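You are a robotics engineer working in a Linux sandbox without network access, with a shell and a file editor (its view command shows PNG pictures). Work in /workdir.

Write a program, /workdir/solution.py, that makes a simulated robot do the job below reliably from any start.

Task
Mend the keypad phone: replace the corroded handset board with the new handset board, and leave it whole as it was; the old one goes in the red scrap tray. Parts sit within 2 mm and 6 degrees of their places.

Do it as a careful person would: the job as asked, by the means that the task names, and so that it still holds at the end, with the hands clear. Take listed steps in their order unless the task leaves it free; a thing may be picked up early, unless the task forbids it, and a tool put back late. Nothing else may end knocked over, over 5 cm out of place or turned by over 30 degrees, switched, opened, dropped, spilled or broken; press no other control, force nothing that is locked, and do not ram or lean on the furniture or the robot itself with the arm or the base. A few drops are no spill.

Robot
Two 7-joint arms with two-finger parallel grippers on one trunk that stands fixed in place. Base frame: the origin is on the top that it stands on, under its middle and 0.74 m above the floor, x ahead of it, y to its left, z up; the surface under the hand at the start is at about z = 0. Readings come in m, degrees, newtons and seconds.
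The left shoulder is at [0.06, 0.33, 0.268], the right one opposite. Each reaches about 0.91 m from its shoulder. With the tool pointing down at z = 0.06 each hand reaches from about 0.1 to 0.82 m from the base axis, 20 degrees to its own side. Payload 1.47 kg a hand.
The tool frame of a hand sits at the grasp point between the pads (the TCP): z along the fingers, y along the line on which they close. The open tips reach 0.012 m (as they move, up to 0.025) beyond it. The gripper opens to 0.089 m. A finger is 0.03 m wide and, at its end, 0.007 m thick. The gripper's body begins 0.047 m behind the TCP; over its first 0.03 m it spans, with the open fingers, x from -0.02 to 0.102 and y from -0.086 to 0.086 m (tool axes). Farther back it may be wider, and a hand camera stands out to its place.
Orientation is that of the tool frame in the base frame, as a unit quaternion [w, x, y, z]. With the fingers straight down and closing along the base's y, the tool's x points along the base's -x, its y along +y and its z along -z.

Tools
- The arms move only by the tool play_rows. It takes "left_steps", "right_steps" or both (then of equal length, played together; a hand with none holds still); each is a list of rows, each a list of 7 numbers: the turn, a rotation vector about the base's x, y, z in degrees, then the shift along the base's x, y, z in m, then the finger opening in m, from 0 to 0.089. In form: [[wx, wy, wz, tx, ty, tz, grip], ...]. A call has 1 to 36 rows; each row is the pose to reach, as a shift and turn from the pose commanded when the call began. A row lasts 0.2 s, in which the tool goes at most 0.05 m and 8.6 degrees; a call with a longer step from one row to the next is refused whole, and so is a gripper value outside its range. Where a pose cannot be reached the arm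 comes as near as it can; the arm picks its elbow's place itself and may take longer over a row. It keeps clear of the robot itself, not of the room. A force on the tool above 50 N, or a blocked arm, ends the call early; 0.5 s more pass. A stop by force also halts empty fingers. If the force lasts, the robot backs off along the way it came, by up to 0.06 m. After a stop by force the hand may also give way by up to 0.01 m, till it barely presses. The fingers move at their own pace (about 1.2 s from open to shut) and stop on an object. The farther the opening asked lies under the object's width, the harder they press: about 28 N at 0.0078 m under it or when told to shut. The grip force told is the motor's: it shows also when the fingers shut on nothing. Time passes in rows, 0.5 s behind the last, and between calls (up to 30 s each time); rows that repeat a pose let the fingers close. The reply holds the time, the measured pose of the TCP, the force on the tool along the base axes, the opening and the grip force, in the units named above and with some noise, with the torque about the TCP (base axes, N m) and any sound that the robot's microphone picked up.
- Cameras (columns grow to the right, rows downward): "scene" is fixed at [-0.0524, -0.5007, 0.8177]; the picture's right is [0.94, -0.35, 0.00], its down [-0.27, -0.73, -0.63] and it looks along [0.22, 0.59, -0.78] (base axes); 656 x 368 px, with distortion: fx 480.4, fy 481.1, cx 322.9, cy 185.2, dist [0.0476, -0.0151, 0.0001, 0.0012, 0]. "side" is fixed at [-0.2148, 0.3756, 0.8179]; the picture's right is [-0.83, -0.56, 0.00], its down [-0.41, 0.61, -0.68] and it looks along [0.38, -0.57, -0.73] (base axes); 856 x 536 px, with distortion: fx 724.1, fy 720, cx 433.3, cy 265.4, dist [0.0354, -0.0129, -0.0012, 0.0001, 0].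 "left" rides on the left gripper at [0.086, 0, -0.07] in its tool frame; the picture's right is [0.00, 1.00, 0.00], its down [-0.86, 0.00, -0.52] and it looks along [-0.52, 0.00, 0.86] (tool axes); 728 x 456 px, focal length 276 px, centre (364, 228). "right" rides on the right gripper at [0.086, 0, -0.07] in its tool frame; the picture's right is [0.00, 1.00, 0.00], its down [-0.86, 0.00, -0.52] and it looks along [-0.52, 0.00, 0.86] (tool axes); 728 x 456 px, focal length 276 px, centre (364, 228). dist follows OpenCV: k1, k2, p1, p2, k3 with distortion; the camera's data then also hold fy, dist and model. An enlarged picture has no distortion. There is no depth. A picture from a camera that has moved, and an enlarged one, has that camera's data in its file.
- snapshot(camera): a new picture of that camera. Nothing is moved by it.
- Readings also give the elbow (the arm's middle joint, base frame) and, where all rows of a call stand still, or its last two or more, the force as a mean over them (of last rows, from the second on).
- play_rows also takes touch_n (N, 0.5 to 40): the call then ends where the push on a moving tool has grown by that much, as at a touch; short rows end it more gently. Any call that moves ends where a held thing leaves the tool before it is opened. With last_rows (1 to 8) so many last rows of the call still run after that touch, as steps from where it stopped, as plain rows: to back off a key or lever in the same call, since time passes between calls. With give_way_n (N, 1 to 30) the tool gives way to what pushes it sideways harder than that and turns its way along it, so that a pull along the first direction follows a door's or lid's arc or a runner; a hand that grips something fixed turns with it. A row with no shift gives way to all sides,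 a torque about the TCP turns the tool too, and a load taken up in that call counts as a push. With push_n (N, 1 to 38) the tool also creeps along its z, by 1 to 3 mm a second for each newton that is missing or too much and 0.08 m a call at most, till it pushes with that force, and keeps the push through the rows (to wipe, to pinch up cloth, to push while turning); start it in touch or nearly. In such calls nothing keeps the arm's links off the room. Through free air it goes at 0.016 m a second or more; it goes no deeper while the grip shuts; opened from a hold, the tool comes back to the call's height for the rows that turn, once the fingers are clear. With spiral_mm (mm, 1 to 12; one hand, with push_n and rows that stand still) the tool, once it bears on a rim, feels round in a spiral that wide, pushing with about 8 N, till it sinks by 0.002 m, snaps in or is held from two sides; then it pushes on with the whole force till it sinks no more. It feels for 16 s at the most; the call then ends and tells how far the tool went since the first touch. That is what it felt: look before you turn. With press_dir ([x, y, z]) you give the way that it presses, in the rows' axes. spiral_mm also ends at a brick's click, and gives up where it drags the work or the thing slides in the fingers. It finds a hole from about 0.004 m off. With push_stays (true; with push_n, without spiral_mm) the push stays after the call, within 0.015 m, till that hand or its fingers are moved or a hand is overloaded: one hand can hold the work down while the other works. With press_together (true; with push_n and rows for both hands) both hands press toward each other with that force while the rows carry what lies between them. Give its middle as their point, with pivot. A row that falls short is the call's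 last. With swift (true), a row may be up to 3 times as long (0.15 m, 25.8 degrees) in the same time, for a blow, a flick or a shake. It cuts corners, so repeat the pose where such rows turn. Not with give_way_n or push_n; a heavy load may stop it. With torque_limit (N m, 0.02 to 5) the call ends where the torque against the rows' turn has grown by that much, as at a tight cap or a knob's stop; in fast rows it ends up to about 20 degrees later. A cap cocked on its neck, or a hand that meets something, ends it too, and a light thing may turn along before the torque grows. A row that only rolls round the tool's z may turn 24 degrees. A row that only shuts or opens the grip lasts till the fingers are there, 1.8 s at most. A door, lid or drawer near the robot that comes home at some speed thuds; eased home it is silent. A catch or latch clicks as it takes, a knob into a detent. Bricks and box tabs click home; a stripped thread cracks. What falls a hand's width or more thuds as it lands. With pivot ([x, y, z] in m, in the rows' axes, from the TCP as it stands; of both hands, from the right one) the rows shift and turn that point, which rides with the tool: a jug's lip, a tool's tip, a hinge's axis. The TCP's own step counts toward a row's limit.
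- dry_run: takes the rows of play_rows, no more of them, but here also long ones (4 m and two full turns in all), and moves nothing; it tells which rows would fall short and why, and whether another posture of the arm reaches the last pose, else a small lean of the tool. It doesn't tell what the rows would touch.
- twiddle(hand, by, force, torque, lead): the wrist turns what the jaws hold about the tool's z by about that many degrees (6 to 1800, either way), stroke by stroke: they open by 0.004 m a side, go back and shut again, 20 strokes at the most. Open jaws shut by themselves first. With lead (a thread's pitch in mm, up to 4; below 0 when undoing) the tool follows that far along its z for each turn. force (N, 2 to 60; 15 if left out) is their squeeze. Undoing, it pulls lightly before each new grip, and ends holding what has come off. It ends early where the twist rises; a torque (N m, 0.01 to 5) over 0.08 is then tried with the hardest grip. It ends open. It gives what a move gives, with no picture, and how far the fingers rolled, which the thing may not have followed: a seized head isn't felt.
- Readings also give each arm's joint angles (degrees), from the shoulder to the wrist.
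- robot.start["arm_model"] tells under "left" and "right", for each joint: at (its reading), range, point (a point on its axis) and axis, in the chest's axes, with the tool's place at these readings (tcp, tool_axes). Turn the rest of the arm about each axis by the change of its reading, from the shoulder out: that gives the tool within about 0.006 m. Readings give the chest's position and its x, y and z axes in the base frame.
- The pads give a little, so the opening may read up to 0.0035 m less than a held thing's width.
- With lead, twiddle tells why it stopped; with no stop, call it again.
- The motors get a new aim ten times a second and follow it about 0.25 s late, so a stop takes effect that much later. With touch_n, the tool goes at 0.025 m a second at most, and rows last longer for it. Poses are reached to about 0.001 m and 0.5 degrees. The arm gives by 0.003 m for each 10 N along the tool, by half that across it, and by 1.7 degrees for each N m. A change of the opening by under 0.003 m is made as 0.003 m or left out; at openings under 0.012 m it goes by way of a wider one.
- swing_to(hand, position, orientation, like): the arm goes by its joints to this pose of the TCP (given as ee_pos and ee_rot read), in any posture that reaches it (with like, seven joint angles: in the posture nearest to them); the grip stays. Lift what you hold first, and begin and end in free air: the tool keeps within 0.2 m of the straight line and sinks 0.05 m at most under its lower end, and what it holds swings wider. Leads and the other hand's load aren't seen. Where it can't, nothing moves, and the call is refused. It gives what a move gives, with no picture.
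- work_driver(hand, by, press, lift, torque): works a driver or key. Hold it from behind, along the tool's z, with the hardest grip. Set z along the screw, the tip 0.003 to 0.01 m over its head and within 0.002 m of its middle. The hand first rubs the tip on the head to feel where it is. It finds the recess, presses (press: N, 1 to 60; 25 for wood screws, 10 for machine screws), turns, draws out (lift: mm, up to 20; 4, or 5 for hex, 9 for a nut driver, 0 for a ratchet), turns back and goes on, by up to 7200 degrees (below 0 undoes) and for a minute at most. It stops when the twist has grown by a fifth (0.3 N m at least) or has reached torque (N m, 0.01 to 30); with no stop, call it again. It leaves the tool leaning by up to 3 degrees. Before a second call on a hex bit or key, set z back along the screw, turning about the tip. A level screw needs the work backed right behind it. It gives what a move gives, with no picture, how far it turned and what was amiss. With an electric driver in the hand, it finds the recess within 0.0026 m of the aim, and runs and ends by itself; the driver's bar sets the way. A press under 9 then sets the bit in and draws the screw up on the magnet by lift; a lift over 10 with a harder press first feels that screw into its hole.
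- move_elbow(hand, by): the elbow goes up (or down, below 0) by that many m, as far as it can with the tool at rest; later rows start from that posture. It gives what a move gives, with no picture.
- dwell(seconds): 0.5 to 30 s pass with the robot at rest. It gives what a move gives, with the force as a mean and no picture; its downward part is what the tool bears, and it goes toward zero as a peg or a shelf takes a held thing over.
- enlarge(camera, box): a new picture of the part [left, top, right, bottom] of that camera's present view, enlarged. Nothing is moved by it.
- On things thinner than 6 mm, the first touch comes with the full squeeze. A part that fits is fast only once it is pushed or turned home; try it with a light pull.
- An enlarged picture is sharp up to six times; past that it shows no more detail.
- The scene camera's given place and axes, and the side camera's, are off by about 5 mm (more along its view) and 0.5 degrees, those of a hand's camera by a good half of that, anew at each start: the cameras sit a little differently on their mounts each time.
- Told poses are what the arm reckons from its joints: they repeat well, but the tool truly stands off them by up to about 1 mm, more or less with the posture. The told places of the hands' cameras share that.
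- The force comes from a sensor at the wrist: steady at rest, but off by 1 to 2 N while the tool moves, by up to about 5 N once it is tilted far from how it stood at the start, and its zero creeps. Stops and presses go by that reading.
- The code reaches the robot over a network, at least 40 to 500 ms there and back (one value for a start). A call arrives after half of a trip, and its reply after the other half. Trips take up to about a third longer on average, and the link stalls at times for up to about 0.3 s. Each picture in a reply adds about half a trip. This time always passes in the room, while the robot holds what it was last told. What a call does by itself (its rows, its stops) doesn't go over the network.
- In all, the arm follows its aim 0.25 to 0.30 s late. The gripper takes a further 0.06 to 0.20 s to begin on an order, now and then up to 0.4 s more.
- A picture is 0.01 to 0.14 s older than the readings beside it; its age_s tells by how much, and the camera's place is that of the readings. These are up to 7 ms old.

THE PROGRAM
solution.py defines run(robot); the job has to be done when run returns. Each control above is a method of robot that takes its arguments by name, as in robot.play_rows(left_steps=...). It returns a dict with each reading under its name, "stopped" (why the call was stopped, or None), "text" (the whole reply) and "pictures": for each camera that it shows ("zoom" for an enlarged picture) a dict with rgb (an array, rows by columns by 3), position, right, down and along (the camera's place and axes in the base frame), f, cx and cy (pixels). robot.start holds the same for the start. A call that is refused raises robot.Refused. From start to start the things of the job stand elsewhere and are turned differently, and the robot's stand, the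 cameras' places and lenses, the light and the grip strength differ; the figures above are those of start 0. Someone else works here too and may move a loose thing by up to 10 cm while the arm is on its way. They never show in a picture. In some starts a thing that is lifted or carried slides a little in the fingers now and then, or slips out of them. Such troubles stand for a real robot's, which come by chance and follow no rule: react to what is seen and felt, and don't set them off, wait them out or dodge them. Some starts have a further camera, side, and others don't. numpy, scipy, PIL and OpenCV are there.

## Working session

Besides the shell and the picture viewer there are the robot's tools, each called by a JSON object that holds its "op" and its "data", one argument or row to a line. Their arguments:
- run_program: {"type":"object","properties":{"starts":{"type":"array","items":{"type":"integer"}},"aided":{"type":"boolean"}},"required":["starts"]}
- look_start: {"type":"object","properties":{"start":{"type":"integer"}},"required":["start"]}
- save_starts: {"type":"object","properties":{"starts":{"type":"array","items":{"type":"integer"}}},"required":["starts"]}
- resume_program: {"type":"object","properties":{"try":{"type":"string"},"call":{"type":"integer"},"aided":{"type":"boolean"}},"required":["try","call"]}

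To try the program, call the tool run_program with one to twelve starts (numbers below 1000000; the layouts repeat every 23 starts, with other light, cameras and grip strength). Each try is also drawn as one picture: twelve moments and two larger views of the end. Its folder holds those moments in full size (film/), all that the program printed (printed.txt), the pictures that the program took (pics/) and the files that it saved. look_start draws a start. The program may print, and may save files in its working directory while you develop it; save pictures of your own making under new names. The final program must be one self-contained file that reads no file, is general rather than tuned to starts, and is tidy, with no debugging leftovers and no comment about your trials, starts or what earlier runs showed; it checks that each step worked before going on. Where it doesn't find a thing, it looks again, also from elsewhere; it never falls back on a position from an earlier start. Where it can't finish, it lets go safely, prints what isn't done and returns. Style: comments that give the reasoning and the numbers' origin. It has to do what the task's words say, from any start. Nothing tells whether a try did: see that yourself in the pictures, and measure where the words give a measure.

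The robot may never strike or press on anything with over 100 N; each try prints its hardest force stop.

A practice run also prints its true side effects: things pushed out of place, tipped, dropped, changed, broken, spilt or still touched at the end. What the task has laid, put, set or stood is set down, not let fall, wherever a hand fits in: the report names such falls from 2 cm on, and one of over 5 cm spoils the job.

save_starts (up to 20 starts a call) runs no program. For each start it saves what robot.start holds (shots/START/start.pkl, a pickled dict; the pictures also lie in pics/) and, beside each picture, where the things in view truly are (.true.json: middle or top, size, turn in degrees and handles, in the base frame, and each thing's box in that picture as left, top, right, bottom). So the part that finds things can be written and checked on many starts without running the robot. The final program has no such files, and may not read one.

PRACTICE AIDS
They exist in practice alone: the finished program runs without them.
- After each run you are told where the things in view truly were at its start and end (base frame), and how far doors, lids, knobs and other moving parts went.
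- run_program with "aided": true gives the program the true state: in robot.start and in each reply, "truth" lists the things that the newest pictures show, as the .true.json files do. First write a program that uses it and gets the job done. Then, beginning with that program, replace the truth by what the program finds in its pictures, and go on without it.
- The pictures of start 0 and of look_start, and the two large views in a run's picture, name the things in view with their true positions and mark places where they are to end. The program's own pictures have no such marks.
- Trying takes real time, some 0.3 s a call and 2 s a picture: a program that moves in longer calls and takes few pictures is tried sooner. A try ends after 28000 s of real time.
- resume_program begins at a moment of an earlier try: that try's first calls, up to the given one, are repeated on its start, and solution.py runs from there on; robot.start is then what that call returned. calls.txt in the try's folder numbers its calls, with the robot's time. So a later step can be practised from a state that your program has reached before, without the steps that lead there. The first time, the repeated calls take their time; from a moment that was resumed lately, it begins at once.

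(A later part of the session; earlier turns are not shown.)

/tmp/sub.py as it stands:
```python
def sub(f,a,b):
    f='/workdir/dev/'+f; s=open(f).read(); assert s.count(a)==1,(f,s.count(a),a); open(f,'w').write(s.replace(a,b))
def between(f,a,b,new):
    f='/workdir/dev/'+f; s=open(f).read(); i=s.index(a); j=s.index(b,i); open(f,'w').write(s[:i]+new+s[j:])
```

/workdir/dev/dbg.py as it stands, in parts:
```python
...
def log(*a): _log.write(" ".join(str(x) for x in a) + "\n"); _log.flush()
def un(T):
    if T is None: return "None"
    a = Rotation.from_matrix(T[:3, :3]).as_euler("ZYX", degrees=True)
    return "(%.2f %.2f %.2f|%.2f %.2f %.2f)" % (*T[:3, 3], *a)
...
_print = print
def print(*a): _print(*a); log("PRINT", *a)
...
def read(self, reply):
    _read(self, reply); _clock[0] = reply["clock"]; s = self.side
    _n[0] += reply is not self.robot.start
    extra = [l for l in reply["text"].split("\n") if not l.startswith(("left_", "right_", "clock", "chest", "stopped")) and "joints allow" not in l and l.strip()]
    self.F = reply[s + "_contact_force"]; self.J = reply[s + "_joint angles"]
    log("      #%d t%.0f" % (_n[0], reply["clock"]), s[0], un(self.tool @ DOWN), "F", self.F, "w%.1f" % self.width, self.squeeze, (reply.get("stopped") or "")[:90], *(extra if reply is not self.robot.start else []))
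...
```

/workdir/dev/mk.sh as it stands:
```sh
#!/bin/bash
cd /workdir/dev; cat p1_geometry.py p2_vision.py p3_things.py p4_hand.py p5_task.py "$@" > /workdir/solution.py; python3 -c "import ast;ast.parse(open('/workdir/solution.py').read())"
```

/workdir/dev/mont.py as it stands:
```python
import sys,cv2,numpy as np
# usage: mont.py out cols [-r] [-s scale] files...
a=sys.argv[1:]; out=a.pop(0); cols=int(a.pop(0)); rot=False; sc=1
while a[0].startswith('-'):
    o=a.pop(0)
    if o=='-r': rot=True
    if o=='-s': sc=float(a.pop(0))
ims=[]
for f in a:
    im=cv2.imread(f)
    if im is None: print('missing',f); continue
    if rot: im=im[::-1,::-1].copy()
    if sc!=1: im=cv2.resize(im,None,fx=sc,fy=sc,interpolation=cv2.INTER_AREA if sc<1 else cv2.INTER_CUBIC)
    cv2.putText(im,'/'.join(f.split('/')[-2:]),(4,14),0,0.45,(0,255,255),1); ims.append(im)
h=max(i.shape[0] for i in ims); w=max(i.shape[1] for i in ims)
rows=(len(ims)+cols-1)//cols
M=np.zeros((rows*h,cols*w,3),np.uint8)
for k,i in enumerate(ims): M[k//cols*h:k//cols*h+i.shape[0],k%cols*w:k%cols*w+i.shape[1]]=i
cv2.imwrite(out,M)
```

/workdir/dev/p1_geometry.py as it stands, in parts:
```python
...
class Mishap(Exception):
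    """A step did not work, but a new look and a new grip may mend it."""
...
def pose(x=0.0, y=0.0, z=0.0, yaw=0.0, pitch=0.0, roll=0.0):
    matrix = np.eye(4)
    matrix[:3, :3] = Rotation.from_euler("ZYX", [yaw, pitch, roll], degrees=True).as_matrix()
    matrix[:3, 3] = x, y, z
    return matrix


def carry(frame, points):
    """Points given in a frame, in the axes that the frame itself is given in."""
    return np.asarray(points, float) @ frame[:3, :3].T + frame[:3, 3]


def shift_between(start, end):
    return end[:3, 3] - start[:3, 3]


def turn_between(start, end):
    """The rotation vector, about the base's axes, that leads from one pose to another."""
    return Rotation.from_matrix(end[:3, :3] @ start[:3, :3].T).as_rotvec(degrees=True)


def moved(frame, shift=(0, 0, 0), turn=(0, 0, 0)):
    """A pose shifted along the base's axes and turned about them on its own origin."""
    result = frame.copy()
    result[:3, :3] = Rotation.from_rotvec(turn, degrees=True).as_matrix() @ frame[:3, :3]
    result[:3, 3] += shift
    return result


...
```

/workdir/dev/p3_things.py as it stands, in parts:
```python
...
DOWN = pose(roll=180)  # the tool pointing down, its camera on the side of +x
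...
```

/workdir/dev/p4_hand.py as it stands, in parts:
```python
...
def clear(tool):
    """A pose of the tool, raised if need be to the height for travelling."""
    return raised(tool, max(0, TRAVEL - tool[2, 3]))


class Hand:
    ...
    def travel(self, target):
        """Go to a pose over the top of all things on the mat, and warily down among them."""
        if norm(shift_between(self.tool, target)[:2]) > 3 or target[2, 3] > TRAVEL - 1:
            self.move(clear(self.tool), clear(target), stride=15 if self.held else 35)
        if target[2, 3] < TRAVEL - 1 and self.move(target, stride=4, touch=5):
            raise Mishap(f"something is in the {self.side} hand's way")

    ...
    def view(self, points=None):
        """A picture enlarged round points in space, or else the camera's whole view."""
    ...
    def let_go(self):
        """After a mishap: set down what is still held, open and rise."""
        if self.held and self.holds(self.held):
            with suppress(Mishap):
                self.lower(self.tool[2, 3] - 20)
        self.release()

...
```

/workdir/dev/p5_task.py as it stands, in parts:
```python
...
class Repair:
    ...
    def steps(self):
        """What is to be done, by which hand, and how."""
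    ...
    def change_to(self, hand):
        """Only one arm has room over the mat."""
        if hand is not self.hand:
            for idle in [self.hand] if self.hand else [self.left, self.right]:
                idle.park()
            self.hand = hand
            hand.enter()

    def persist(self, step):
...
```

```bash
cd /workdir; cat dev/p5_task.py; cat dev/dbg.py; cat dev/lg.sh
```

```text
# --------------------------------------------------------------------------------- the job
# Each step first looks whether its aim is reached, and acts if not. It is repeated until the
# look says so: that checks each action, and mends what has slipped or been moved meanwhile.

class Repair:
    def __init__(self, robot):
        self.places, self.seats = {}, {}
        self.left, self.right = (Hand(robot, side, self.places) for side in ("left", "right"))
        self.hand = None  # the one at work

    def steps(self):
        """What is to be done, by which hand, and how."""
        return [
            *((f"take off the {part.name}", self.right, partial(self.lay_aside, part))
              for part in (COVER, KEYPAD, DISPLAY, CAPSULE)),
            ("scrap the corroded board", self.left, self.scrap),
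            ("fit the new board", self.left, partial(self.fit, NEW_BOARD)),
            *((f"put back the {part.name}", self.right, partial(self.fit, part))
              for part in (CAPSULE, DISPLAY, KEYPAD)),
            ("click the front cover on", self.right, self.close),
        ]

    def change_to(self, hand):
        """Only one arm has room over the mat."""
        if hand is not self.hand:
            for idle in [self.hand] if self.hand else [self.left, self.right]:
                idle.park()
            self.hand = hand
            hand.enter()

    def persist(self, step):
        for _ in range(8):
            try:
                if step():
                    return
            except Mishap as mishap:
                print(f"Trying again: {mishap}.")
                self.hand.let_go()
        raise Stuck("several tries did not do it")

    def find_seated(self, part, likely):
        """Find a part that is to come off, and note the first sight of it as its seat."""
        if part not in self.places and likely is not None:
            self.places[part] = likely
        return self.seats.setdefault(part, self.hand.find(part))

    def lay_aside(self, part):
        hand = self.hand
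        if REST not in self.places:
            hand.find(REST)
        goal = self.places[REST] @ PARKING[part]
        self.find_seated(part, None if part is COVER else self.seats[COVER] @ ON_BOARD[part])
        if lies_at(part, self.places[part], goal, 10, 12):
            return True
        hand.pick(part)
        hand.bring_over(goal)
        hand.touch_down(goal)
        hand.release()
        return False

    def scrap(self):
        hand = self.hand
        tray = hand.find(TRAY)
        self.seats[NEW_BOARD] = seat = self.find_seated(OLD_BOARD, self.seats[COVER])
        # Outside the tray it would be over 60 mm aside, and on its rim 21 mm above.
        if lies_at(OLD_BOARD, self.places[OLD_BOARD], tray, 40, 15):
            return True
        hand.pick(OLD_BOARD)
        hand.bring_over(tray)
        tray = hand.look(TRAY_END, tray, expected=False)
        if tray is not None:
            hand.touch_down(level(tray))
            tray = hand.look(TRAY_END, tray, expected=False)
        if tray is None:
            # The search needs a free view, and a bare top would not give the board back.
            print("The tray has been moved; the board waits in the phone.")
            hand.bring_over(seat)
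            hand.seat(seat)
        hand.release()
        return False

    def fit(self, part):
        hand, seat = self.hand, self.seats[part]
        if lies_at(part, hand.find(part), seat, 1.5, 1.1):
            return True
        hand.pick(part)
        hand.bring_over(seat)
        hand.seat(seat)
        hand.release()
        return False

    def close(self):
        """Lay the cover on, where it stands 1.3 mm high on its catches, and press it home."""
        hand, seat = self.hand, self.seats[COVER]
        place = hand.find(COVER)
        if not lies_at(COVER, place, seat, 1.5, 2.4):
            return self.fit(COVER)
        for force in (24, 30, 36):
            # The fingers bear on the bar between the windows, ahead of the keys.
            snapped = hand.press(place @ pose(12, 0, COVER.height), force)
            place = hand.find(COVER)
            if lies_at(COVER, place, seat, 1.5, 0.9 if snapped else 0.5):
                return True
        hand.pick(COVER)
        hand.bring_over(seat)
        hand.seat(seat)
        hand.release()
        return False


def run(robot):
    repair = Repair(robot)
    steps = repair.steps()
    try:
        while steps:
            _, hand, step = steps[0]
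            repair.change_to(hand)
            repair.persist(step)
            steps.pop(0)
    except (Stuck, Mishap, robot.Refused) as trouble:
        print(f"Stopped: {trouble}. Not done: {'; '.join(step[0] for step in steps)}.")
    if repair.hand:
        with suppress(Mishap, robot.Refused):
            repair.hand.let_go()
            repair.hand.park()

# ======================= development only
import pickle, traceback
_log = open("log.txt", "w"); _n = [0]; _clock = [0]
def log(*a): _log.write(" ".join(str(x) for x in a) + "\n"); _log.flush()
def un(T):
    if T is None: return "None"
    a = Rotation.from_matrix(T[:3, :3]).as_euler("ZYX", degrees=True)
    return "(%.2f %.2f %.2f|%.2f %.2f %.2f)" % (*T[:3, 3], *a)
def _fmt(a):
    return a.name if isinstance(a, Thing) else un(a) if isinstance(a, np.ndarray) and a.shape == (4, 4) else ("%.2f" % a if isinstance(a, float) else str(a))
_print = print
def print(*a): _print(*a); log("PRINT", *a)
_read = Hand.read
def read(self, reply):
    _read(self, reply); _clock[0] = reply["clock"]; s = self.side
    _n[0] += reply is not self.robot.start
    extra = [l for l in reply["text"].split("\n") if not l.startswith(("left_", "right_", "clock", "chest", "stopped")) and "joints allow" not in l and l.strip()]
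    self.F = reply[s + "_contact_force"]; self.J = reply[s + "_joint angles"]
    log("      #%d t%.0f" % (_n[0], reply["clock"]), s[0], un(self.tool @ DOWN), "F", self.F, "w%.1f" % self.width, self.squeeze, (reply.get("stopped") or "")[:90], *(extra if reply is not self.robot.start else []))
Hand.read = read
_init = View.__init__
def init(self, picture, e):
    _init(self, picture, e); _n[0] += 1; self.n = _n[0]; self.best = []; View.last = self
    name = "v%03d" % _n[0]
    cv2.imwrite(name + ".jpg", picture["rgb"][:, :, ::-1], [1, 95])
    pickle.dump(({k: v for k, v in picture.items() if k != "rgb"}, e), open(name + ".pkl", "wb"))
View.__init__ = init
_fit = View.fit
def fit(self, *a, **k):
    r = _fit(self, *a, **k); self.best.append(round(float(r[1]), 2)); return r
View.fit = fit
def _wrap(name):
    f = getattr(Hand, name)
    def g(self, *a, **k):
        if name not in ("look", "measure_grip"): log("  " if name in ("settle", "lower", "inspect") else "", ">", name, *map(_fmt, a), k or "")
        r = f(self, *a, **k)
        if name == "look": log("    look v%03d" % View.last.n, a[0].name, un(r), "q", View.last.best)
        if name == "measure_grip": log("    grip", un(inv(self.grip) @ DOWN))
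        if name == "calibrate": log("    cal v%03d" % View.last.n, un(self.mount_error), un(self.mount), View.last.best)
        if name == "swing": log("    J", self.J)
        return r
    setattr(Hand, name, g)
for _name in "look measure_grip calibrate find pick seat touch_down bring_over release settle lower let_go swing press".split(): _wrap(_name)
_misfit = misfit
def misfit(*a):
    r = _misfit(*a); log("    misfit %.2f %.2f" % r); return r
_run = run
def run(robot):
    try: _run(robot)
    except Exception: log(traceback.format_exc()); _print(traceback.format_exc()[-400:])
    log("END", _clock[0])
#!/bin/bash
# lg.sh run pattern before after : compact log round the first match
f=/workdir/runs/$1/log.txt; n=$(grep -n -m1 -E "$2" $f | cut -d: -f1); a=$((n-${3:-10})); [ $a -lt 1 ] && a=1
sed -n "${a},$((n+${4:-20}))p" $f | grep -v "> settle" | sed -e 's/^ *//' -e 's/stopped in row \([0-9]*\) ([a-z ]*): the force on the tool changed.*/TOUCH\1/' -e 's/receiver //' | cut -c1-${W:-170}
```

```bash
cd /workdir; cat /tmp/t3.py; cat dev/x2.py; ls runs/021_start7 | head -20; cat runs/021_start7/printed.txt; W=170 dev/lg.sh 021_start7 "PRINT" 25 60
```

```text
exec(open('/tmp/t2.py').read().split("if __name__")[0])
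def V(run,n):
    import glob
    d=glob.glob(f'/workdir/runs/{run:03d}_*')[0] if isinstance(run,int) else '/workdir/runs/'+run
    p,e=load(f'{d}/v{n:03d}.pkl'); p['rgb']=cv2.imread(f'{d}/v{n:03d}.jpg')[:,:,::-1]; return View(p,e)
def draw(v,probes,T,name,res=0.1,z=None,m=6):
    r=np.abs(probes['at'][:,:2]).max(0)+m; z=probes['at'][:,2].max() if z is None else z
    xs=np.arange(-r[0],r[0],res); ys=np.arange(r[1],-r[1],-res); X,Y=np.meshgrid(xs,ys)
    im=np.nan_to_num(v.colours(carry(T,np.stack([X,Y,X*0+z],-1)))).astype(np.uint8)[:,:,::-1].copy()
    for p in probes:
        a,b=[(int((q[0]+r[0])/res),int((r[1]-q[1])/res)) for q in (p['at']-p['along'],p['at']+p['along'])]; cv2.line(im,a,b,(255,0,255),1)
    cv2.imwrite(name,im)
def run(robot):
    h=Hand(robot,'right') if 'right' in robot.start.get('pictures',{}) else None
    robot.start['pictures']={'right':robot.snapshot(camera='right')['pictures']['right']}
    o=robot.dwell(seconds=0.5); robot.start.update({k:v for k,v in o.items() if k!='pictures'})
    h=Hand(robot,'right'); h.mount=pose(85.76,-0.27,-70.27,89.99,0.04,-31.17); h.mount_error=pose(-0.51,0.66,-3.29,0.08,0.03,0.04)
    seat=pose(190.5,0.6,26.3)
    h.look(COVER,seat)
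    for x,f in ((0,10),(0,20),(0,30),(40,25),(-40,25)):
        h.opening=38
        h.travel(seat@pose(x,0,11)@DOWN@pose(z=-tip_reach(38)))
        h.lower(5); h.lower(12,force=f); h.set_jaws(38)
        h.move(raised(h.tool,10)); h.opening=58; h.travel(clear(seat@COVER.grip(15,48))); h.look(COVER,seat)
calls.txt
film
film.png
log.txt
pics
printed.txt
solution.py
v008.jpg
v008.pkl
v010.jpg
v010.pkl
v012.jpg
v012.pkl
v014.jpg
v014.pkl
v016.jpg
v016.pkl
v018.jpg
v018.pkl
v020.jpg
Trying again: the receiver capsule slipped out of the fingers.
Trying again: the fingers stop 4.6 mm short of the receiver capsule.
Trying again: the fingers stop 4.6 mm short of the receiver capsule.
Trying again: the fingers stop 4.6 mm short of the receiver capsule.
Trying again: the fingers stop 4.5 mm short of the receiver capsule.
Trying again: the fingers stop 4.5 mm short of the receiver capsule.
Trying again: the fingers stop 4.6 mm short of the receiver capsule.
Trying again: the fingers stop 4.6 mm short of the receiver capsule.
Stopped: several tries did not do it. Not done: take off the receiver capsule; scrap the corroded board; fit the new board; put back the receiver capsule; put back the display; put back the keypad; click the front cover on.
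misfit 0.50 -0.33
look v076 display (249.57 180.33 6.50|-0.04 -0.46 0.14) q [1.0, 1.0]
misfit 0.77 0.66
> find capsule 
#77 t135 r (238.80 -0.30 65.40|-0.23 -0.11 0.23) F [-0.1, -0.3, -0.4] w19.9 0.1 
misfit 0.28 -0.17
look v078 capsule (239.81 0.02 26.97|-0.02 0.03 0.14) q [1.0, 1.0, 0.88, 0.71]
misfit 188.02 20.96
> pick capsule 
#79 t136 r (239.40 0.90 58.80|-0.23 -0.11 0.11) F [-0.3, 0.0, -0.5] w19.9 0.1 
#80 t138 r (239.80 0.20 58.90|-0.12 0.34 -0.23) F [0.0, 0.0, -0.3] w19.9 0.1 
> lower 6.82 
#81 t141 r (240.10 0.10 54.00|-0.12 0.34 -0.23) F [-0.1, -0.2, 0.2] w19.9 0.1 TOUCH12
misfit 0.25 -0.04
look v082 capsule (239.79 -0.23 26.92|-0.04 0.07 0.08) q [1.0, 1.0, 0.88, 0.86]
misfit 0.25 -0.04
#83 t143 r (240.10 0.20 54.00|-0.12 0.34 -0.23) F [-0.1, -0.1, -0.2] w14.0 20.7 
#84 t145 r (240.00 0.20 59.50|-0.12 0.34 -0.23) F [-0.3, -0.3, -0.7] w14.0 20.4 
#85 t146 r (240.00 -0.10 66.20|-0.12 0.34 -0.23) F [0.1, -0.2, -0.8] w14.0 20.4 
misfit 0.07 0.16
look v086 capsule (239.73 -0.21 39.31|-0.09 0.12 0.13) q [0.91, 0.91, 0.8, 0.77]
grip (0.42 0.14 26.99|0.04 0.17 -0.30)
> bring_over (206.81 185.10 6.03|-0.12 0.00 0.00) 
#87 t149 r (213.00 151.00 65.30|0.00 0.00 -0.23) F [-0.1, -0.2, -0.9] w5.9 0.0 stopped in row 13 (right hand): the held thing left the tool; the commanded pose is now th
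PRINT Trying again: the capsule slipped out of the fingers.
> let_go 
> release 
#88 t151 r (213.20 151.20 65.40|-0.11 -0.00 -0.23) F [-0.3, -0.2, -0.5] w19.9 0.0 
#89 t152 r (213.00 151.00 72.60|-0.11 -0.00 -0.23) F [0.0, -0.3, -0.6] w19.9 0.1 
> find capsule 
#90 t154 r (213.20 151.00 75.80|-0.11 -0.00 -0.23) F [0.2, -0.6, -0.3] w19.9 0.0 
misfit 10.31 2.18
look v091 capsule None q [0.04, 0.12, 0.18, 0.18, 0.05, 0.11, 0.18, 0.16, 0.04, 0.18, 0.12, 0.16, 0.04, 0.14, 0.2, 0.16, 0.04, 0.18, 0.2, 0.18, 0.02, 0.2, 0.18, 0.18, 0.0
#92 t156 r (201.60 150.90 190.60|-0.11 -0.11 0.11) F [0.3, -0.4, 0.1] w19.9 0.0 
#94 t158 r (212.10 101.40 189.30|-0.11 -0.11 0.11) F [0.2, -0.4, -0.1] w19.9 0.0 
look v095 capsule (219.06 99.56 1.01|67.84 -0.05 0.16) q [0.41, 1.0, 0.82, 0.84]
#96 t162 r (218.50 100.10 66.50|68.24 0.22 -0.13) F [0.0, -0.5, -0.2] w19.9 0.0 
misfit 0.75 0.80
look v097 capsule (218.95 100.30 1.81|67.90 0.02 0.22) q [1.0, 1.0, 0.84, 0.82]
misfit 90.82 -4.20
> pick capsule 
#98 t164 r (218.80 99.70 33.50|67.57 0.13 0.22) F [-0.1, 0.0, -0.6] w19.9 0.0 
#99 t166 r (219.00 100.10 33.30|68.08 -0.32 -0.35) F [-0.1, -0.2, -0.2] w19.9 0.1 
> lower 6.38 
#100 t167 r (218.80 99.90 32.30|68.08 -0.32 -0.35) F [0.1, -0.5, 0.0] w19.9 0.1 TOUCH5
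PRINT Trying again: the fingers stop 4.6 mm short of the capsule.
> let_go 
> release 
#101 t169 r (218.80 99.90 32.20|68.08 -0.32 -0.35) F [0.1, -0.3, -0.5] w24.2 0.1 
#102 t172 r (218.40 99.50 66.40|68.08 -0.32 -0.35) F [-0.4, -0.2, -0.3] w24.2 0.1 
> find capsule 
#103 t173 r (219.20 100.40 65.40|67.57 -0.00 0.41) F [-0.2, -0.4, -0.6] w19.9 0.1 
misfit 0.23 -0.03
look v104 capsule (219.03 100.09 1.76|67.86 0.07 0.38) q [1.0, 1.0, 0.84, 0.82]
misfit 91.03 -4.22
> pick capsule 
#105 t176 r (219.10 99.40 33.80|68.08 -0.13 -0.22) F [-0.2, -0.5, -0.3] w19.9 0.1 
#106 t177 r (218.90 99.50 34.10|67.83 -0.13 -0.22) F [-0.4, -0.3, -0.4] w19.9 0.1 
#107 t179 r (219.00 99.40 33.80|67.98 0.25 0.03) F [-0.3, 0.0, -0.1] w19.9 0.0 
#108 t180 r (219.40 100.40 33.90|67.83 0.25 0.03) F [0.1, -0.4, -0.3] w19.9 0.0 
#109 t181 r (218.90 100.10 33.80|67.98 -0.22 -0.29) F [-0.2, -0.1, -0.4] w19.9 0.0 
> lower 6.93 
#110 t183 r (218.80 100.10 32.30|67.98 -0.22 -0.29) F [-0.1, -0.2, 0.1] w19.9 0.1 TOUCH5
PRINT Trying again: the fingers stop 4.6 mm short of the capsule.
> let_go 
> release 
#111 t184 r (218.80 100.00 32.30|67.98 -0.22 -0.29) F [-0.3, -0.3, -0.2] w24.2 0.0 
#112 t188 r (218.80 99.90 66.40|67.98 -0.22 -0.29) F [-0.2, 0.0, -0.3] w24.2 0.0 
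> find capsule 
#113 t189 r (219.10 100.00 65.20|67.41 0.32 -0.06) F [-0.1, -0.1, -0.3] w19.9 0.1 
misfit 0.12 0.25
look v114 capsule (218.92 100.09 2.00|67.80 -0.03 0.34) q [1.0, 1.0, 0.84, 0.82]
misfit 91.01 -3.99
> pick capsule 
#115 t192 r (218.30 99.60 34.10|67.98 -0.19 0.29) F [-0.1, -0.4, 0.0] w19.9 0.0 
#116 t193 r (218.70 99.70 33.90|67.98 -0.06 -0.32) F [-0.2, -0.3, -0.1] w19.9 0.0 
#117 t194 r (218.80 99.70 34.00|67.98 -0.13 0.19) F [0.1, -0.4, -0.1] w19.9 0.1 
#118 t196 r (218.90 100.10 33.60|67.57 -0.03 -0.16) F [0.0, -0.4, -0.2] w19.9 0.1 
> lower 6.49 
#119 t197 r (219.00 100.10 32.50|67.57 -0.03 -0.16) F [0.2, -0.6, 0.3] w19.9 0.1 TOUCH6
PRINT Trying again: the fingers stop 4.6 mm short of the capsule.
> let_go 
```

View /workdir/start0/pics/000_scene.png

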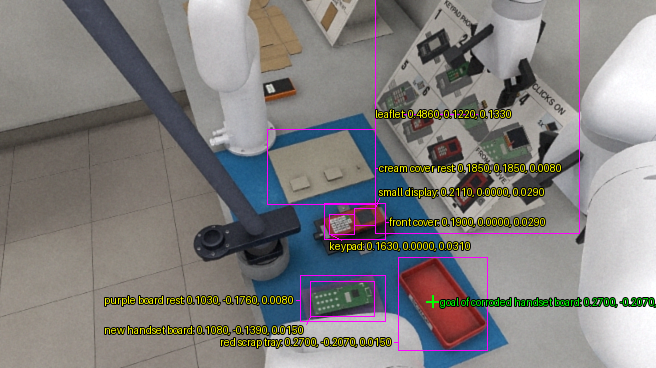

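```bash
cd /workdir; python3 dev/mont.py /tmp/m.png 2 runs/021_start7/v093.jpg runs/021_start7/v095.jpg runs/021_start7/v097.jpg runs/021_start7/v010.jpg; ls runs/021_start7/pics | head; grep -h -B3 "slipped" runs/019_*/log.txt runs/021_*/log.txt | cut -c1-120
```

```text
000_left.json
000_left.png
000_right.json
000_right.png
000_scene.json
000_scene.png
000_side.json
000_side.png
011_zoom.json
011_zoom.png
      #238 t384 r (163.80 -0.20 62.20|-0.23 -0.34 0.34) F [-0.1, 0.2, 0.0] w31.8 20.7 
      #239 t386 r (164.30 0.30 61.70|-0.46 0.00 -0.00) F [-0.4, 0.1, 0.1] w31.8 21.0 
      #240 t387 r (163.60 -0.20 61.60|-0.12 -0.46 0.46) F [0.2, -0.1, -0.1] w23.4 0.1 stopped in row 4 (right hand): the
PRINT Trying again: the keypad slipped out of the fingers.
--
    grip (-0.09 0.40 27.06|-0.15 -0.30 -0.76)
 > bring_over (206.48 185.44 7.34|0.06 0.00 0.00) 
      #86 t146 r (206.00 186.20 66.00|0.12 -0.11 -0.69) F [0.3, 0.0, -0.1] w6.7 0.0 stopped in row 16 (right hand): the 
PRINT Trying again: the receiver capsule slipped out of the fingers.
--
    grip (0.42 0.14 26.99|0.04 0.17 -0.30)
 > bring_over (206.81 185.10 6.03|-0.12 0.00 0.00) 
      #87 t149 r (213.00 151.00 65.30|0.00 0.00 -0.23) F [-0.1, -0.2, -0.9] w5.9 0.0 stopped in row 13 (right hand): the
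PRINT Trying again: the receiver capsule slipped out of the fingers.
```

View /tmp/m.png

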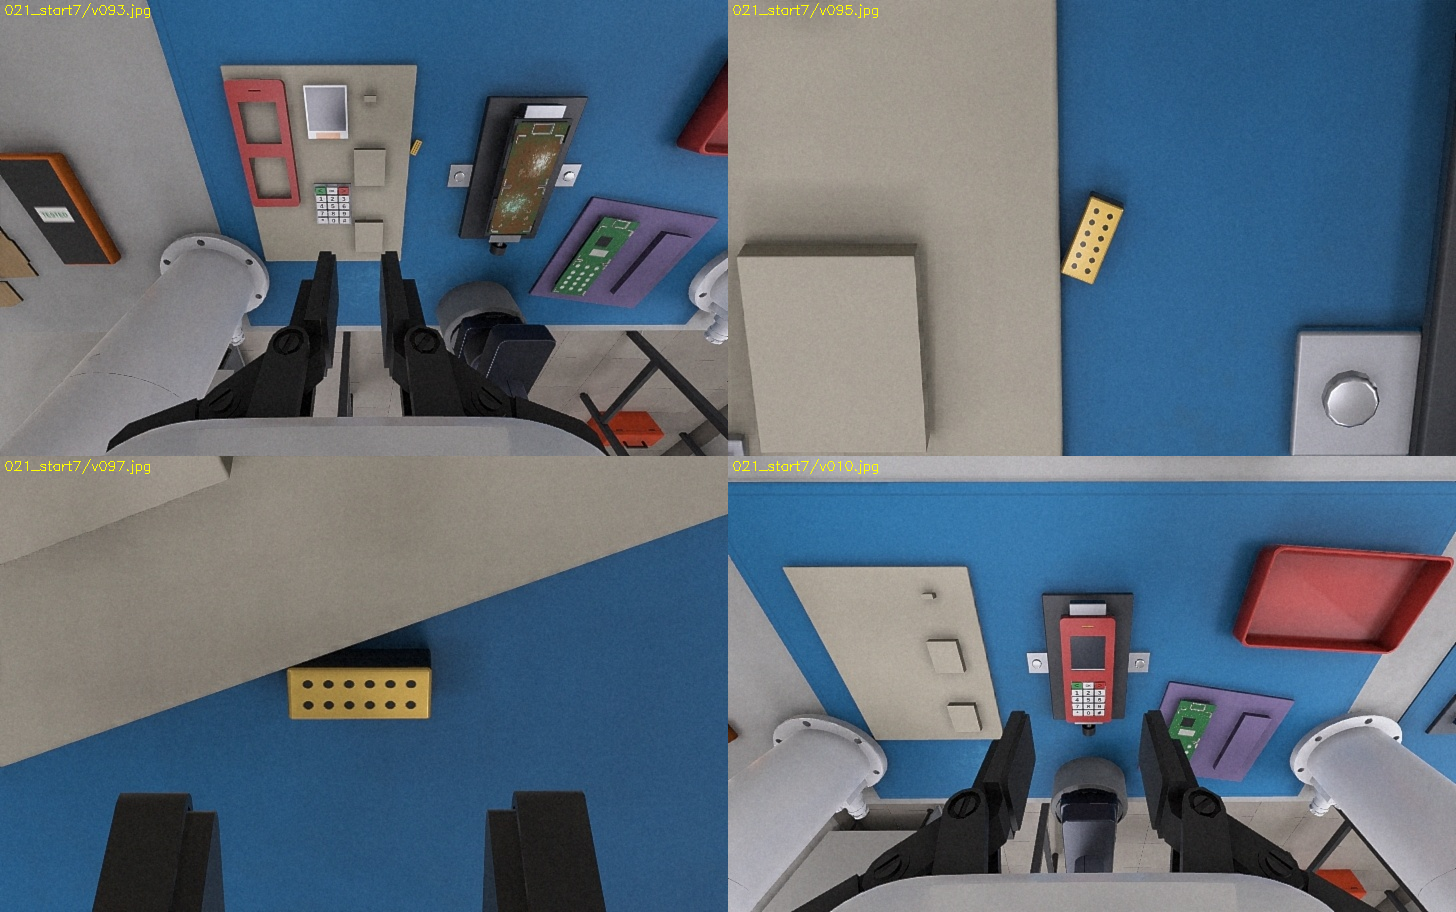

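```bash
cd /workdir; W=200 dev/lg.sh 021_start10 "> press" 2 26; cat > dev/drop.py <<'EOF'

# ======================= development only: let parts go in mid-carry, to see how they land
import os, time
_rng = [None]; _drops = {}; _shot = [0]
_bring = Hand.bring_over
def bring_over(self, goal):
    part = self.held
    target = clear(goal @ inv(self.grip))
    dist = norm(shift_between(self.tool, target))
    if dist > 40 and _drops.get(part, 0) < NDROP:
        _drops[part] = _drops.get(part, 0) + 1
        start = self.tool; shift, turn = shift_between(start, target), turn_between(start, target)
        count = int(max(dist / 15, norm(turn) / 7)) + 1
        k = _rng[0].integers(0, max(1, int(count * 0.8)))
        ph = _rng[0].uniform(0, 1)
        rows = [[*(turn * min(1, (i + ph) / count)), *(shift * min(1, (i + ph) / count) / 1000), (part.width + 12 if i >= k else self.opening) / 1000] for i in range(min(count, k + 5))]
        self.read(self.robot.play_rows(**{f"{self.side}_steps": np.array(rows).tolist()}))
        at = moved(start, shift * min(1, (k + 1) / count))
        self.held = None; self.opening = 89
        log("DROP", part.name, un(at))
        back = self.tool
        self.travel(pose(np.clip(at[0, 3] - 10, 150, 280), at[1, 3], 140) @ DOWN)
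        v = self.view(carry(pose(*at[:2, 3], 10), [(x, y, 0) for x in (-60, 60) for y in (-70, 70)]))
        _shot[0] += 1
        cv2.imwrite("drop%02d_%s.jpg" % (_shot[0], part.name.split()[-1]), v.rgb[:, :, ::-1])
        self.travel(back)
        self.places[part] = self.tool @ self.grip
        raise Mishap(f"the {part.name} was let go on purpose")
    return _bring(self, goal)
Hand.bring_over = bring_over
def run(robot):
    _rng[0] = np.random.default_rng(int(robot.start["pictures"]["scene"]["rgb"].sum()) % 100000)
    repair = Repair(robot)
    for name, hand, step in repair.steps()[:NSTEP]:
        try:
            repair.change_to(hand); repair.persist(step); log("RESULT ok", name)
        except (Stuck, Mishap, robot.Refused) as t:
            print("RESULT FAIL", name, t)
            try: repair.hand.let_go()
            except Exception: pass
        except Exception:
            log(traceback.format_exc()); _print(traceback.format_exc()[-400:]); break
    log("END", _clock[0])
NDROP, NSTEP = 1, 6
EOF
python3 - <<'EOF'
exec(open('/tmp/sub.py').read())
sub('p5_task.py',"for _ in range(8):\n            try:","for _ in range(TRIES):\n            try:")
sub('p5_task.py',"class Repair:","TRIES = 4\n\n\nclass Repair:")
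EOF
dev/mk.sh dbg.py drop.py
```

```text
look v248 front cover (190.20 0.76 27.36|0.08 0.10 -0.13) q [0.85, 0.85]
misfit 0.27 1.10
> press (202.22 0.79 34.34|0.08 0.10 -0.13) 24 
#249 t497 r (202.70 1.10 66.40|0.11 -0.00 0.11) F [-0.1, -0.1, 0.0] w16.4 0.1 
#250 t498 r (201.80 0.90 63.00|0.11 0.46 -0.46) F [-0.1, -0.4, 0.0] w16.1 0.0 
> lower 7 
#251 t501 r (201.90 1.00 59.70|0.11 0.46 -0.46) F [-0.1, -0.4, 0.5] w16.4 0.1 TOUCH9
> lower 12.00 24 
#252 t506 r (202.70 3.80 57.90|0.23 0.57 -0.23) F [-2.5, -4.3, 22.4] w16.8 1.6 
#253 t508 r (202.60 2.00 59.10|0.23 0.46 -0.23) F [-0.5, -0.1, 3.3] w15.7 0.1 
PRINT Trying again: the right hand cannot reach there.
> let_go 
> release 
#254 t510 r (202.30 2.30 59.20|0.23 0.46 0.00) F [0.3, -0.3, 3.7] w19.2 0.1 
#255 t512 r (202.10 0.90 65.50|0.23 0.46 -0.23) F [-0.1, -0.1, -0.2] w19.6 0.0 
> find front cover 
#256 t514 r (190.20 0.30 66.10|0.23 0.00 -0.34) F [0.1, 0.1, -0.3] w57.7 0.0 
misfit 0.35 0.25
look v257 front cover (190.17 0.43 27.52|0.07 0.05 0.00) q [0.86, 0.86]
misfit 0.22 1.24
> press (202.17 0.45 34.50|0.07 0.05 0.00) 24 
#258 t517 r (202.10 0.30 65.80|-0.23 0.00 0.23) F [-0.2, -0.1, -0.3] w16.4 0.1 
#259 t518 r (202.00 1.00 63.30|0.11 0.00 -0.11) F [0.0, -0.1, -0.1] w16.4 0.0 
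> lower 7 
#260 t521 r (202.00 1.00 59.50|0.11 0.00 -0.11) F [-0.2, -0.1, 0.5] w16.4 0.0 TOUCH9
> lower 12.00 24 
#261 t526 r (202.10 3.60 58.20|0.23 -0.11 -0.23) F [-0.7, -1.3, 3.1] w13.6 0.0 TOUCH22
#262 t528 r (202.10 4.30 67.50|0.23 -0.11 -0.23) F [0.0, -0.2, -0.2] w16.8 0.0 
> find front cover 
```

{"op": "run_program", "data": {
  "starts": [0,1,2,3,4,5,6,7,8,9,10,11]
}}

```text
start 0: the program ran to its end; ended at 703 s after 362 calls; force stops 0; side effects: none; picture: runs/022_start0/film.png
truly, at the start (base frame, m): new handset board middle [0.108, -0.139, 0.015], turned -98.0 degrees; keypad middle [0.163, 0.0, 0.031], turned -90.0 degrees; small display middle [0.211, 0.0, 0.029], turned -90.0 degrees; front cover middle [0.19, 0.0, 0.029], turned -90.0 degrees; scrap top [0.27, -0.207, 0.006], turned -84.0 degrees; leaflet middle [0.486, 0.122, 0.133], turned -89.0 degrees; red scrap tray middle [0.27, -0.207, 0.015], turned -84.0 degrees; washer middle [0.247, -0.447, 0.015], turned -90.0 degrees; washer middle [0.247, -0.492, 0.015], turned -90.0 degrees; clamp jaw middle [0.18, -0.451, 0.015], turned -90.0 degrees; purple board rest middle [0.103, -0.176, 0.008], turned -98.0 degrees; cream cover rest middle [0.185, 0.185, 0.008], turned -90.0 degrees; thumb nut middle [0.247, -0.56, 0.014], turned -90.0 degrees; grey clamp rest middle [0.185, -0.515, 0.008], turned -90.0 degrees
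truly, at the end (base frame, m): new handset board middle [0.148, -0.072, 0.006], turned -97.0 degrees; keypad middle [0.163, 0.179, 0.01], turned -91.0 degrees; small display middle [0.223, 0.072, 0.006], turned 79.0 degrees; receiver capsule middle [0.294, -0.085, 0.004], turned -49.0 degrees; front cover middle [0.217, 0.238, 0.01], turned -90.0 degrees; corroded handset board middle [0.27, -0.208, 0.007], turned -174.0 degrees; scrap top [0.27, -0.207, 0.006], turned -84.0 degrees; purple board rest middle [0.103, -0.176, 0.008], turned -98.0 degrees; red scrap tray middle [0.27, -0.207, 0.015], turned -84.0 degrees; cream cover rest middle [0.185, 0.185, 0.008], turned -90.0 degrees; washer middle [0.247, -0.492, 0.015], turned -90.0 degrees; thumb nut middle [0.247, -0.56, 0.014], turned -90.0 degrees; washer middle [0.247, -0.447, 0.015], turned -90.0 degrees; cleaned circuit board middle [0.185, -0.545, 0.015], turned -90.0 degrees; leaflet middle [0.469, -0.74, 0.133], turned -90.0 degrees; clamp jaw middle [0.18, -0.451, 0.015], turned -90.0 degrees
truly, parts that move: brown return box right front ear turns from 90 (shut) to 0 (open) degrees: -0 at the start, -0 to -0 on the way, -0 at the end; brown return box inner wall turns from 90 (shut) to 0 (open) degrees: -0 at the start, -0 to -0 on the way, -0 at the end; brown return box wall top turns from 90 (shut) to 0 (open) degrees: -0 at the start, -0 to -0 on the way, -0 at the end; brown return box front wall turns from 90 (shut) to 0 (open) degrees: -0 at the start, -0 to -0 on the way, -0 at the end; brown return box right side turns from 90 (shut) to 0 (open) degrees: 0 at the start, 0 to 0 on the way, 0 at the end
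[ WARN:0@53.433] global loadsave.cpp:1063 imwrite_ Unsupported depth image for selected encoder is fallbacked to CV_8U.
Trying again: the front cover was let go on purpose.
Trying again: the right hand was stopped: stopped in row 2 (right hand): the held thing left the tool; the commanded pose is now the measured one.
Trying again: the keypad was let go on purpose.
Trying again: the display was let go on purpose.
RESULT FAIL take off the display the display is nowhere to be seen
Trying again: the receiver capsule was let go on purpose.
Trying again: the fingers stop 2.1 mm short of the receiver capsule.
Trying again: the fingers stop 1.9 mm short of the receiver capsule.
Trying again: the jaws shut to 6.4 mm, not on the receiver capsule.
RESULT FAIL take off the receiver capsule several tries did not do it
Trying again: the corroded board was let go on purpose.
Trying again: the new board was let go on purpose.
Trying again: the fingers stop 3.5 mm short of the new board.
Trying again: the fingers stop 3.5 mm short of the new board.
Trying again: the fingers stop 3.7 mm short of the new board.
RESULT FAIL fit the new board several tries did not do it

start 1: the program ran to its end; ended at 682 s after 366 calls; force stops 0; side effects: none; picture: runs/022_start1/film.png
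truly, at the start (base frame, m): new handset board middle [0.102, -0.14, 0.015], turned -89.0 degrees; keypad middle [0.163, 0.0, 0.031], turned -90.0 degrees; small display middle [0.211, 0.0, 0.029], turned -90.0 degrees; front cover middle [0.19, 0.0, 0.029], turned -90.0 degrees; scrap top [0.267, -0.162, 0.006], turned -110.0 degrees; leaflet middle [0.475, -0.034, 0.133], turned -97.0 degrees; red scrap tray middle [0.267, -0.162, 0.015], turned -110.0 degrees; washer middle [0.247, -0.447, 0.015], turned -90.0 degrees; cream cover rest middle [0.185, 0.185, 0.008], turned -90.0 degrees; washer middle [0.247, -0.492, 0.015], turned -90.0 degrees; clamp jaw middle [0.18, -0.451, 0.015], turned -90.0 degrees; purple board rest middle [0.103, -0.178, 0.008], turned -89.0 degrees
truly, at the end (base frame, m): new handset board middle [0.121, -0.107, 0.01], turned -93.0 degrees; keypad middle [0.167, 0.178, 0.01], turned -90.0 degrees; small display middle [0.249, 0.181, 0.009], turned -90.0 degrees; front cover middle [0.19, 0.056, 0.011], turned -91.0 degrees; corroded handset board middle [0.268, -0.163, 0.007], turned 160.0 degrees; scrap top [0.267, -0.162, 0.006], turned -110.0 degrees; purple board rest middle [0.103, -0.178, 0.008], turned -89.0 degrees; red scrap tray middle [0.267, -0.162, 0.015], turned -110.0 degrees; cream cover rest middle [0.185, 0.185, 0.008], turned -90.0 degrees; washer middle [0.247, -0.492, 0.015], turned -90.0 degrees; thumb nut middle [0.247, -0.56, 0.014], turned -90.0 degrees; leaflet middle [0.475, -0.034, 0.133], turned -97.0 degrees; washer middle [0.247, -0.447, 0.015], turned -90.0 degrees; clamp jaw middle [0.12, -0.451, 0.015], turned -90.0 degrees; clamp jaw middle [0.18, -0.451, 0.015], turned -90.0 degrees; cleaned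 circuit board middle [0.185, -0.545, 0.015], turned -90.0 degrees
truly, parts that move: brown return box right front ear turns from 90 (shut) to 0 (open) degrees: -0 at the start, -0 to -0 on the way, -0 at the end; brown return box inner wall turns from 90 (shut) to 0 (open) degrees: -0 at the start, -0 to -0 on the way, -0 at the end; brown return box wall top turns from 90 (shut) to 0 (open) degrees: -0 at the start, -0 to -0 on the way, -0 at the end; brown return box front wall turns from 90 (shut) to 0 (open) degrees: -0 at the start, -0 to -0 on the way, -0 at the end; brown return box right side turns from 90 (shut) to 0 (open) degrees: 0 at the start, 0 to 0 on the way, 0 at the end; brown return box left front ear turns from 90 (shut) to 0 (open) degrees: -0 at the start, -0 to -0 on the way, -0 at the end
[ WARN:0@53.640] global loadsave.cpp:1063 imwrite_ Unsupported depth image for selected encoder is fallbacked to CV_8U.
Trying again: the front cover was let go on purpose.
Trying again: the fingers stop 5.7 mm short of the front cover.
Trying again: something is in the right hand's way.
Trying again: the fingers stop 5.5 mm short of the front cover.
RESULT FAIL take off the front cover several tries did not do it
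Trying again: the keypad was let go on purpose.
Trying again: the display was let go on purpose.
Trying again: the receiver capsule was let go on purpose.
Trying again: the right hand cannot reach there.
Trying again: the right hand cannot reach there.
Trying again: the right hand cannot reach there.
RESULT FAIL take off the receiver capsule several tries did not do it
Trying again: the corroded board was let go on purpose.
Trying again: the new board was let go on purpose.
Trying again: the fingers stop 3.1 mm short of the new board.
Trying again: the fingers stop 3.0 mm short of the new board.
Trying again: the fingers stop 3.0 mm short of the new board.
RESULT FAIL fit the new board several tries did not do it

start 2: the program ran to its end; ended at 628 s after 360 calls; force stops 0; side effects: none; picture: runs/022_start2/film.png
truly, at the start (base frame, m): new handset board middle [0.055, -0.126, 0.015], turned -69.0 degrees; keypad middle [0.163, 0.0, 0.031], turned -90.0 degrees; small display middle [0.211, 0.0, 0.029], turned -90.0 degrees; front cover middle [0.19, 0.0, 0.029], turned -90.0 degrees; scrap top [0.273, -0.203, 0.006], turned -111.0 degrees; leaflet middle [0.501, -0.071, 0.133], turned -93.0 degrees; red scrap tray middle [0.273, -0.203, 0.015], turned -111.0 degrees; clamp jaw middle [0.18, -0.451, 0.015], turned -90.0 degrees; cream cover rest middle [0.185, 0.185, 0.008], turned -90.0 degrees; grey clamp rest middle [0.185, -0.515, 0.008], turned -90.0 degrees; leaflet middle [0.469, -0.74, 0.133], turned -90.0 degrees
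truly, at the end (base frame, m): new handset board middle [0.123, -0.063, 0.01], turned -78.0 degrees; keypad middle [0.163, 0.179, 0.01], turned -90.0 degrees; small display middle [0.25, 0.181, 0.009], turned -90.0 degrees; receiver capsule middle [0.224, 0.068, 0.004], turned 92.0 degrees; front cover middle [0.218, 0.238, 0.01], turned -90.0 degrees; corroded handset board middle [0.274, -0.204, 0.007], turned 158.0 degrees; scrap top [0.273, -0.203, 0.006], turned -111.0 degrees; purple board rest middle [0.069, -0.161, 0.008], turned -69.0 degrees; red scrap tray middle [0.273, -0.203, 0.015], turned -111.0 degrees; cream cover rest middle [0.185, 0.185, 0.008], turned -90.0 degrees; washer middle [0.247, -0.492, 0.015], turned -90.0 degrees; thumb nut middle [0.247, -0.56, 0.014], turned -90.0 degrees; washer middle [0.247, -0.447, 0.015], turned -90.0 degrees; cleaned circuit board middle [0.185, -0.545, 0.015], turned -90.0 degrees; leaflet middle [0.501, -0.071, 0.133], turned -93.0 degrees; leaflet middle [0.469, -0.74, 0.133], turned -90.0 degrees
truly, parts that move: brown return box inner wall turns from 90 (shut) to 0 (open) degrees: -0 at the start, -0 to -0 on the way, -0 at the end; brown return box wall top turns from 90 (shut) to 0 (open) degrees: -0 at the start, -0 to -0 on the way, -0 at the end; brown return box front wall turns from 90 (shut) to 0 (open) degrees: -0 at the start, -0 to -0 on the way, -0 at the end
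[ WARN:0@56.112] global loadsave.cpp:1063 imwrite_ Unsupported depth image for selected encoder is fallbacked to CV_8U.
Trying again: the front cover was let go on purpose.
Trying again: the keypad was let go on purpose.
Trying again: the display was let go on purpose.
Trying again: the receiver capsule was let go on purpose.
Trying again: the right hand cannot reach there.
Trying again: the right hand cannot reach there.
Trying again: the right hand cannot reach there.
RESULT FAIL take off the receiver capsule several tries did not do it
Trying again: the corroded board was let go on purpose.
Trying again: the corroded board is no longer where it was seen.
Trying again: the new board was let go on purpose.
Trying again: the fingers stop 3.5 mm short of the new board.
Trying again: the fingers stop 3.6 mm short of the new board.
Trying again: the fingers stop 3.7 mm short of the new board.
RESULT FAIL fit the new board several tries did not do it

start 3: the program ran to its end; ended at 566 s after 364 calls; force stops 0; side effects: none; picture: runs/022_start3/film.png
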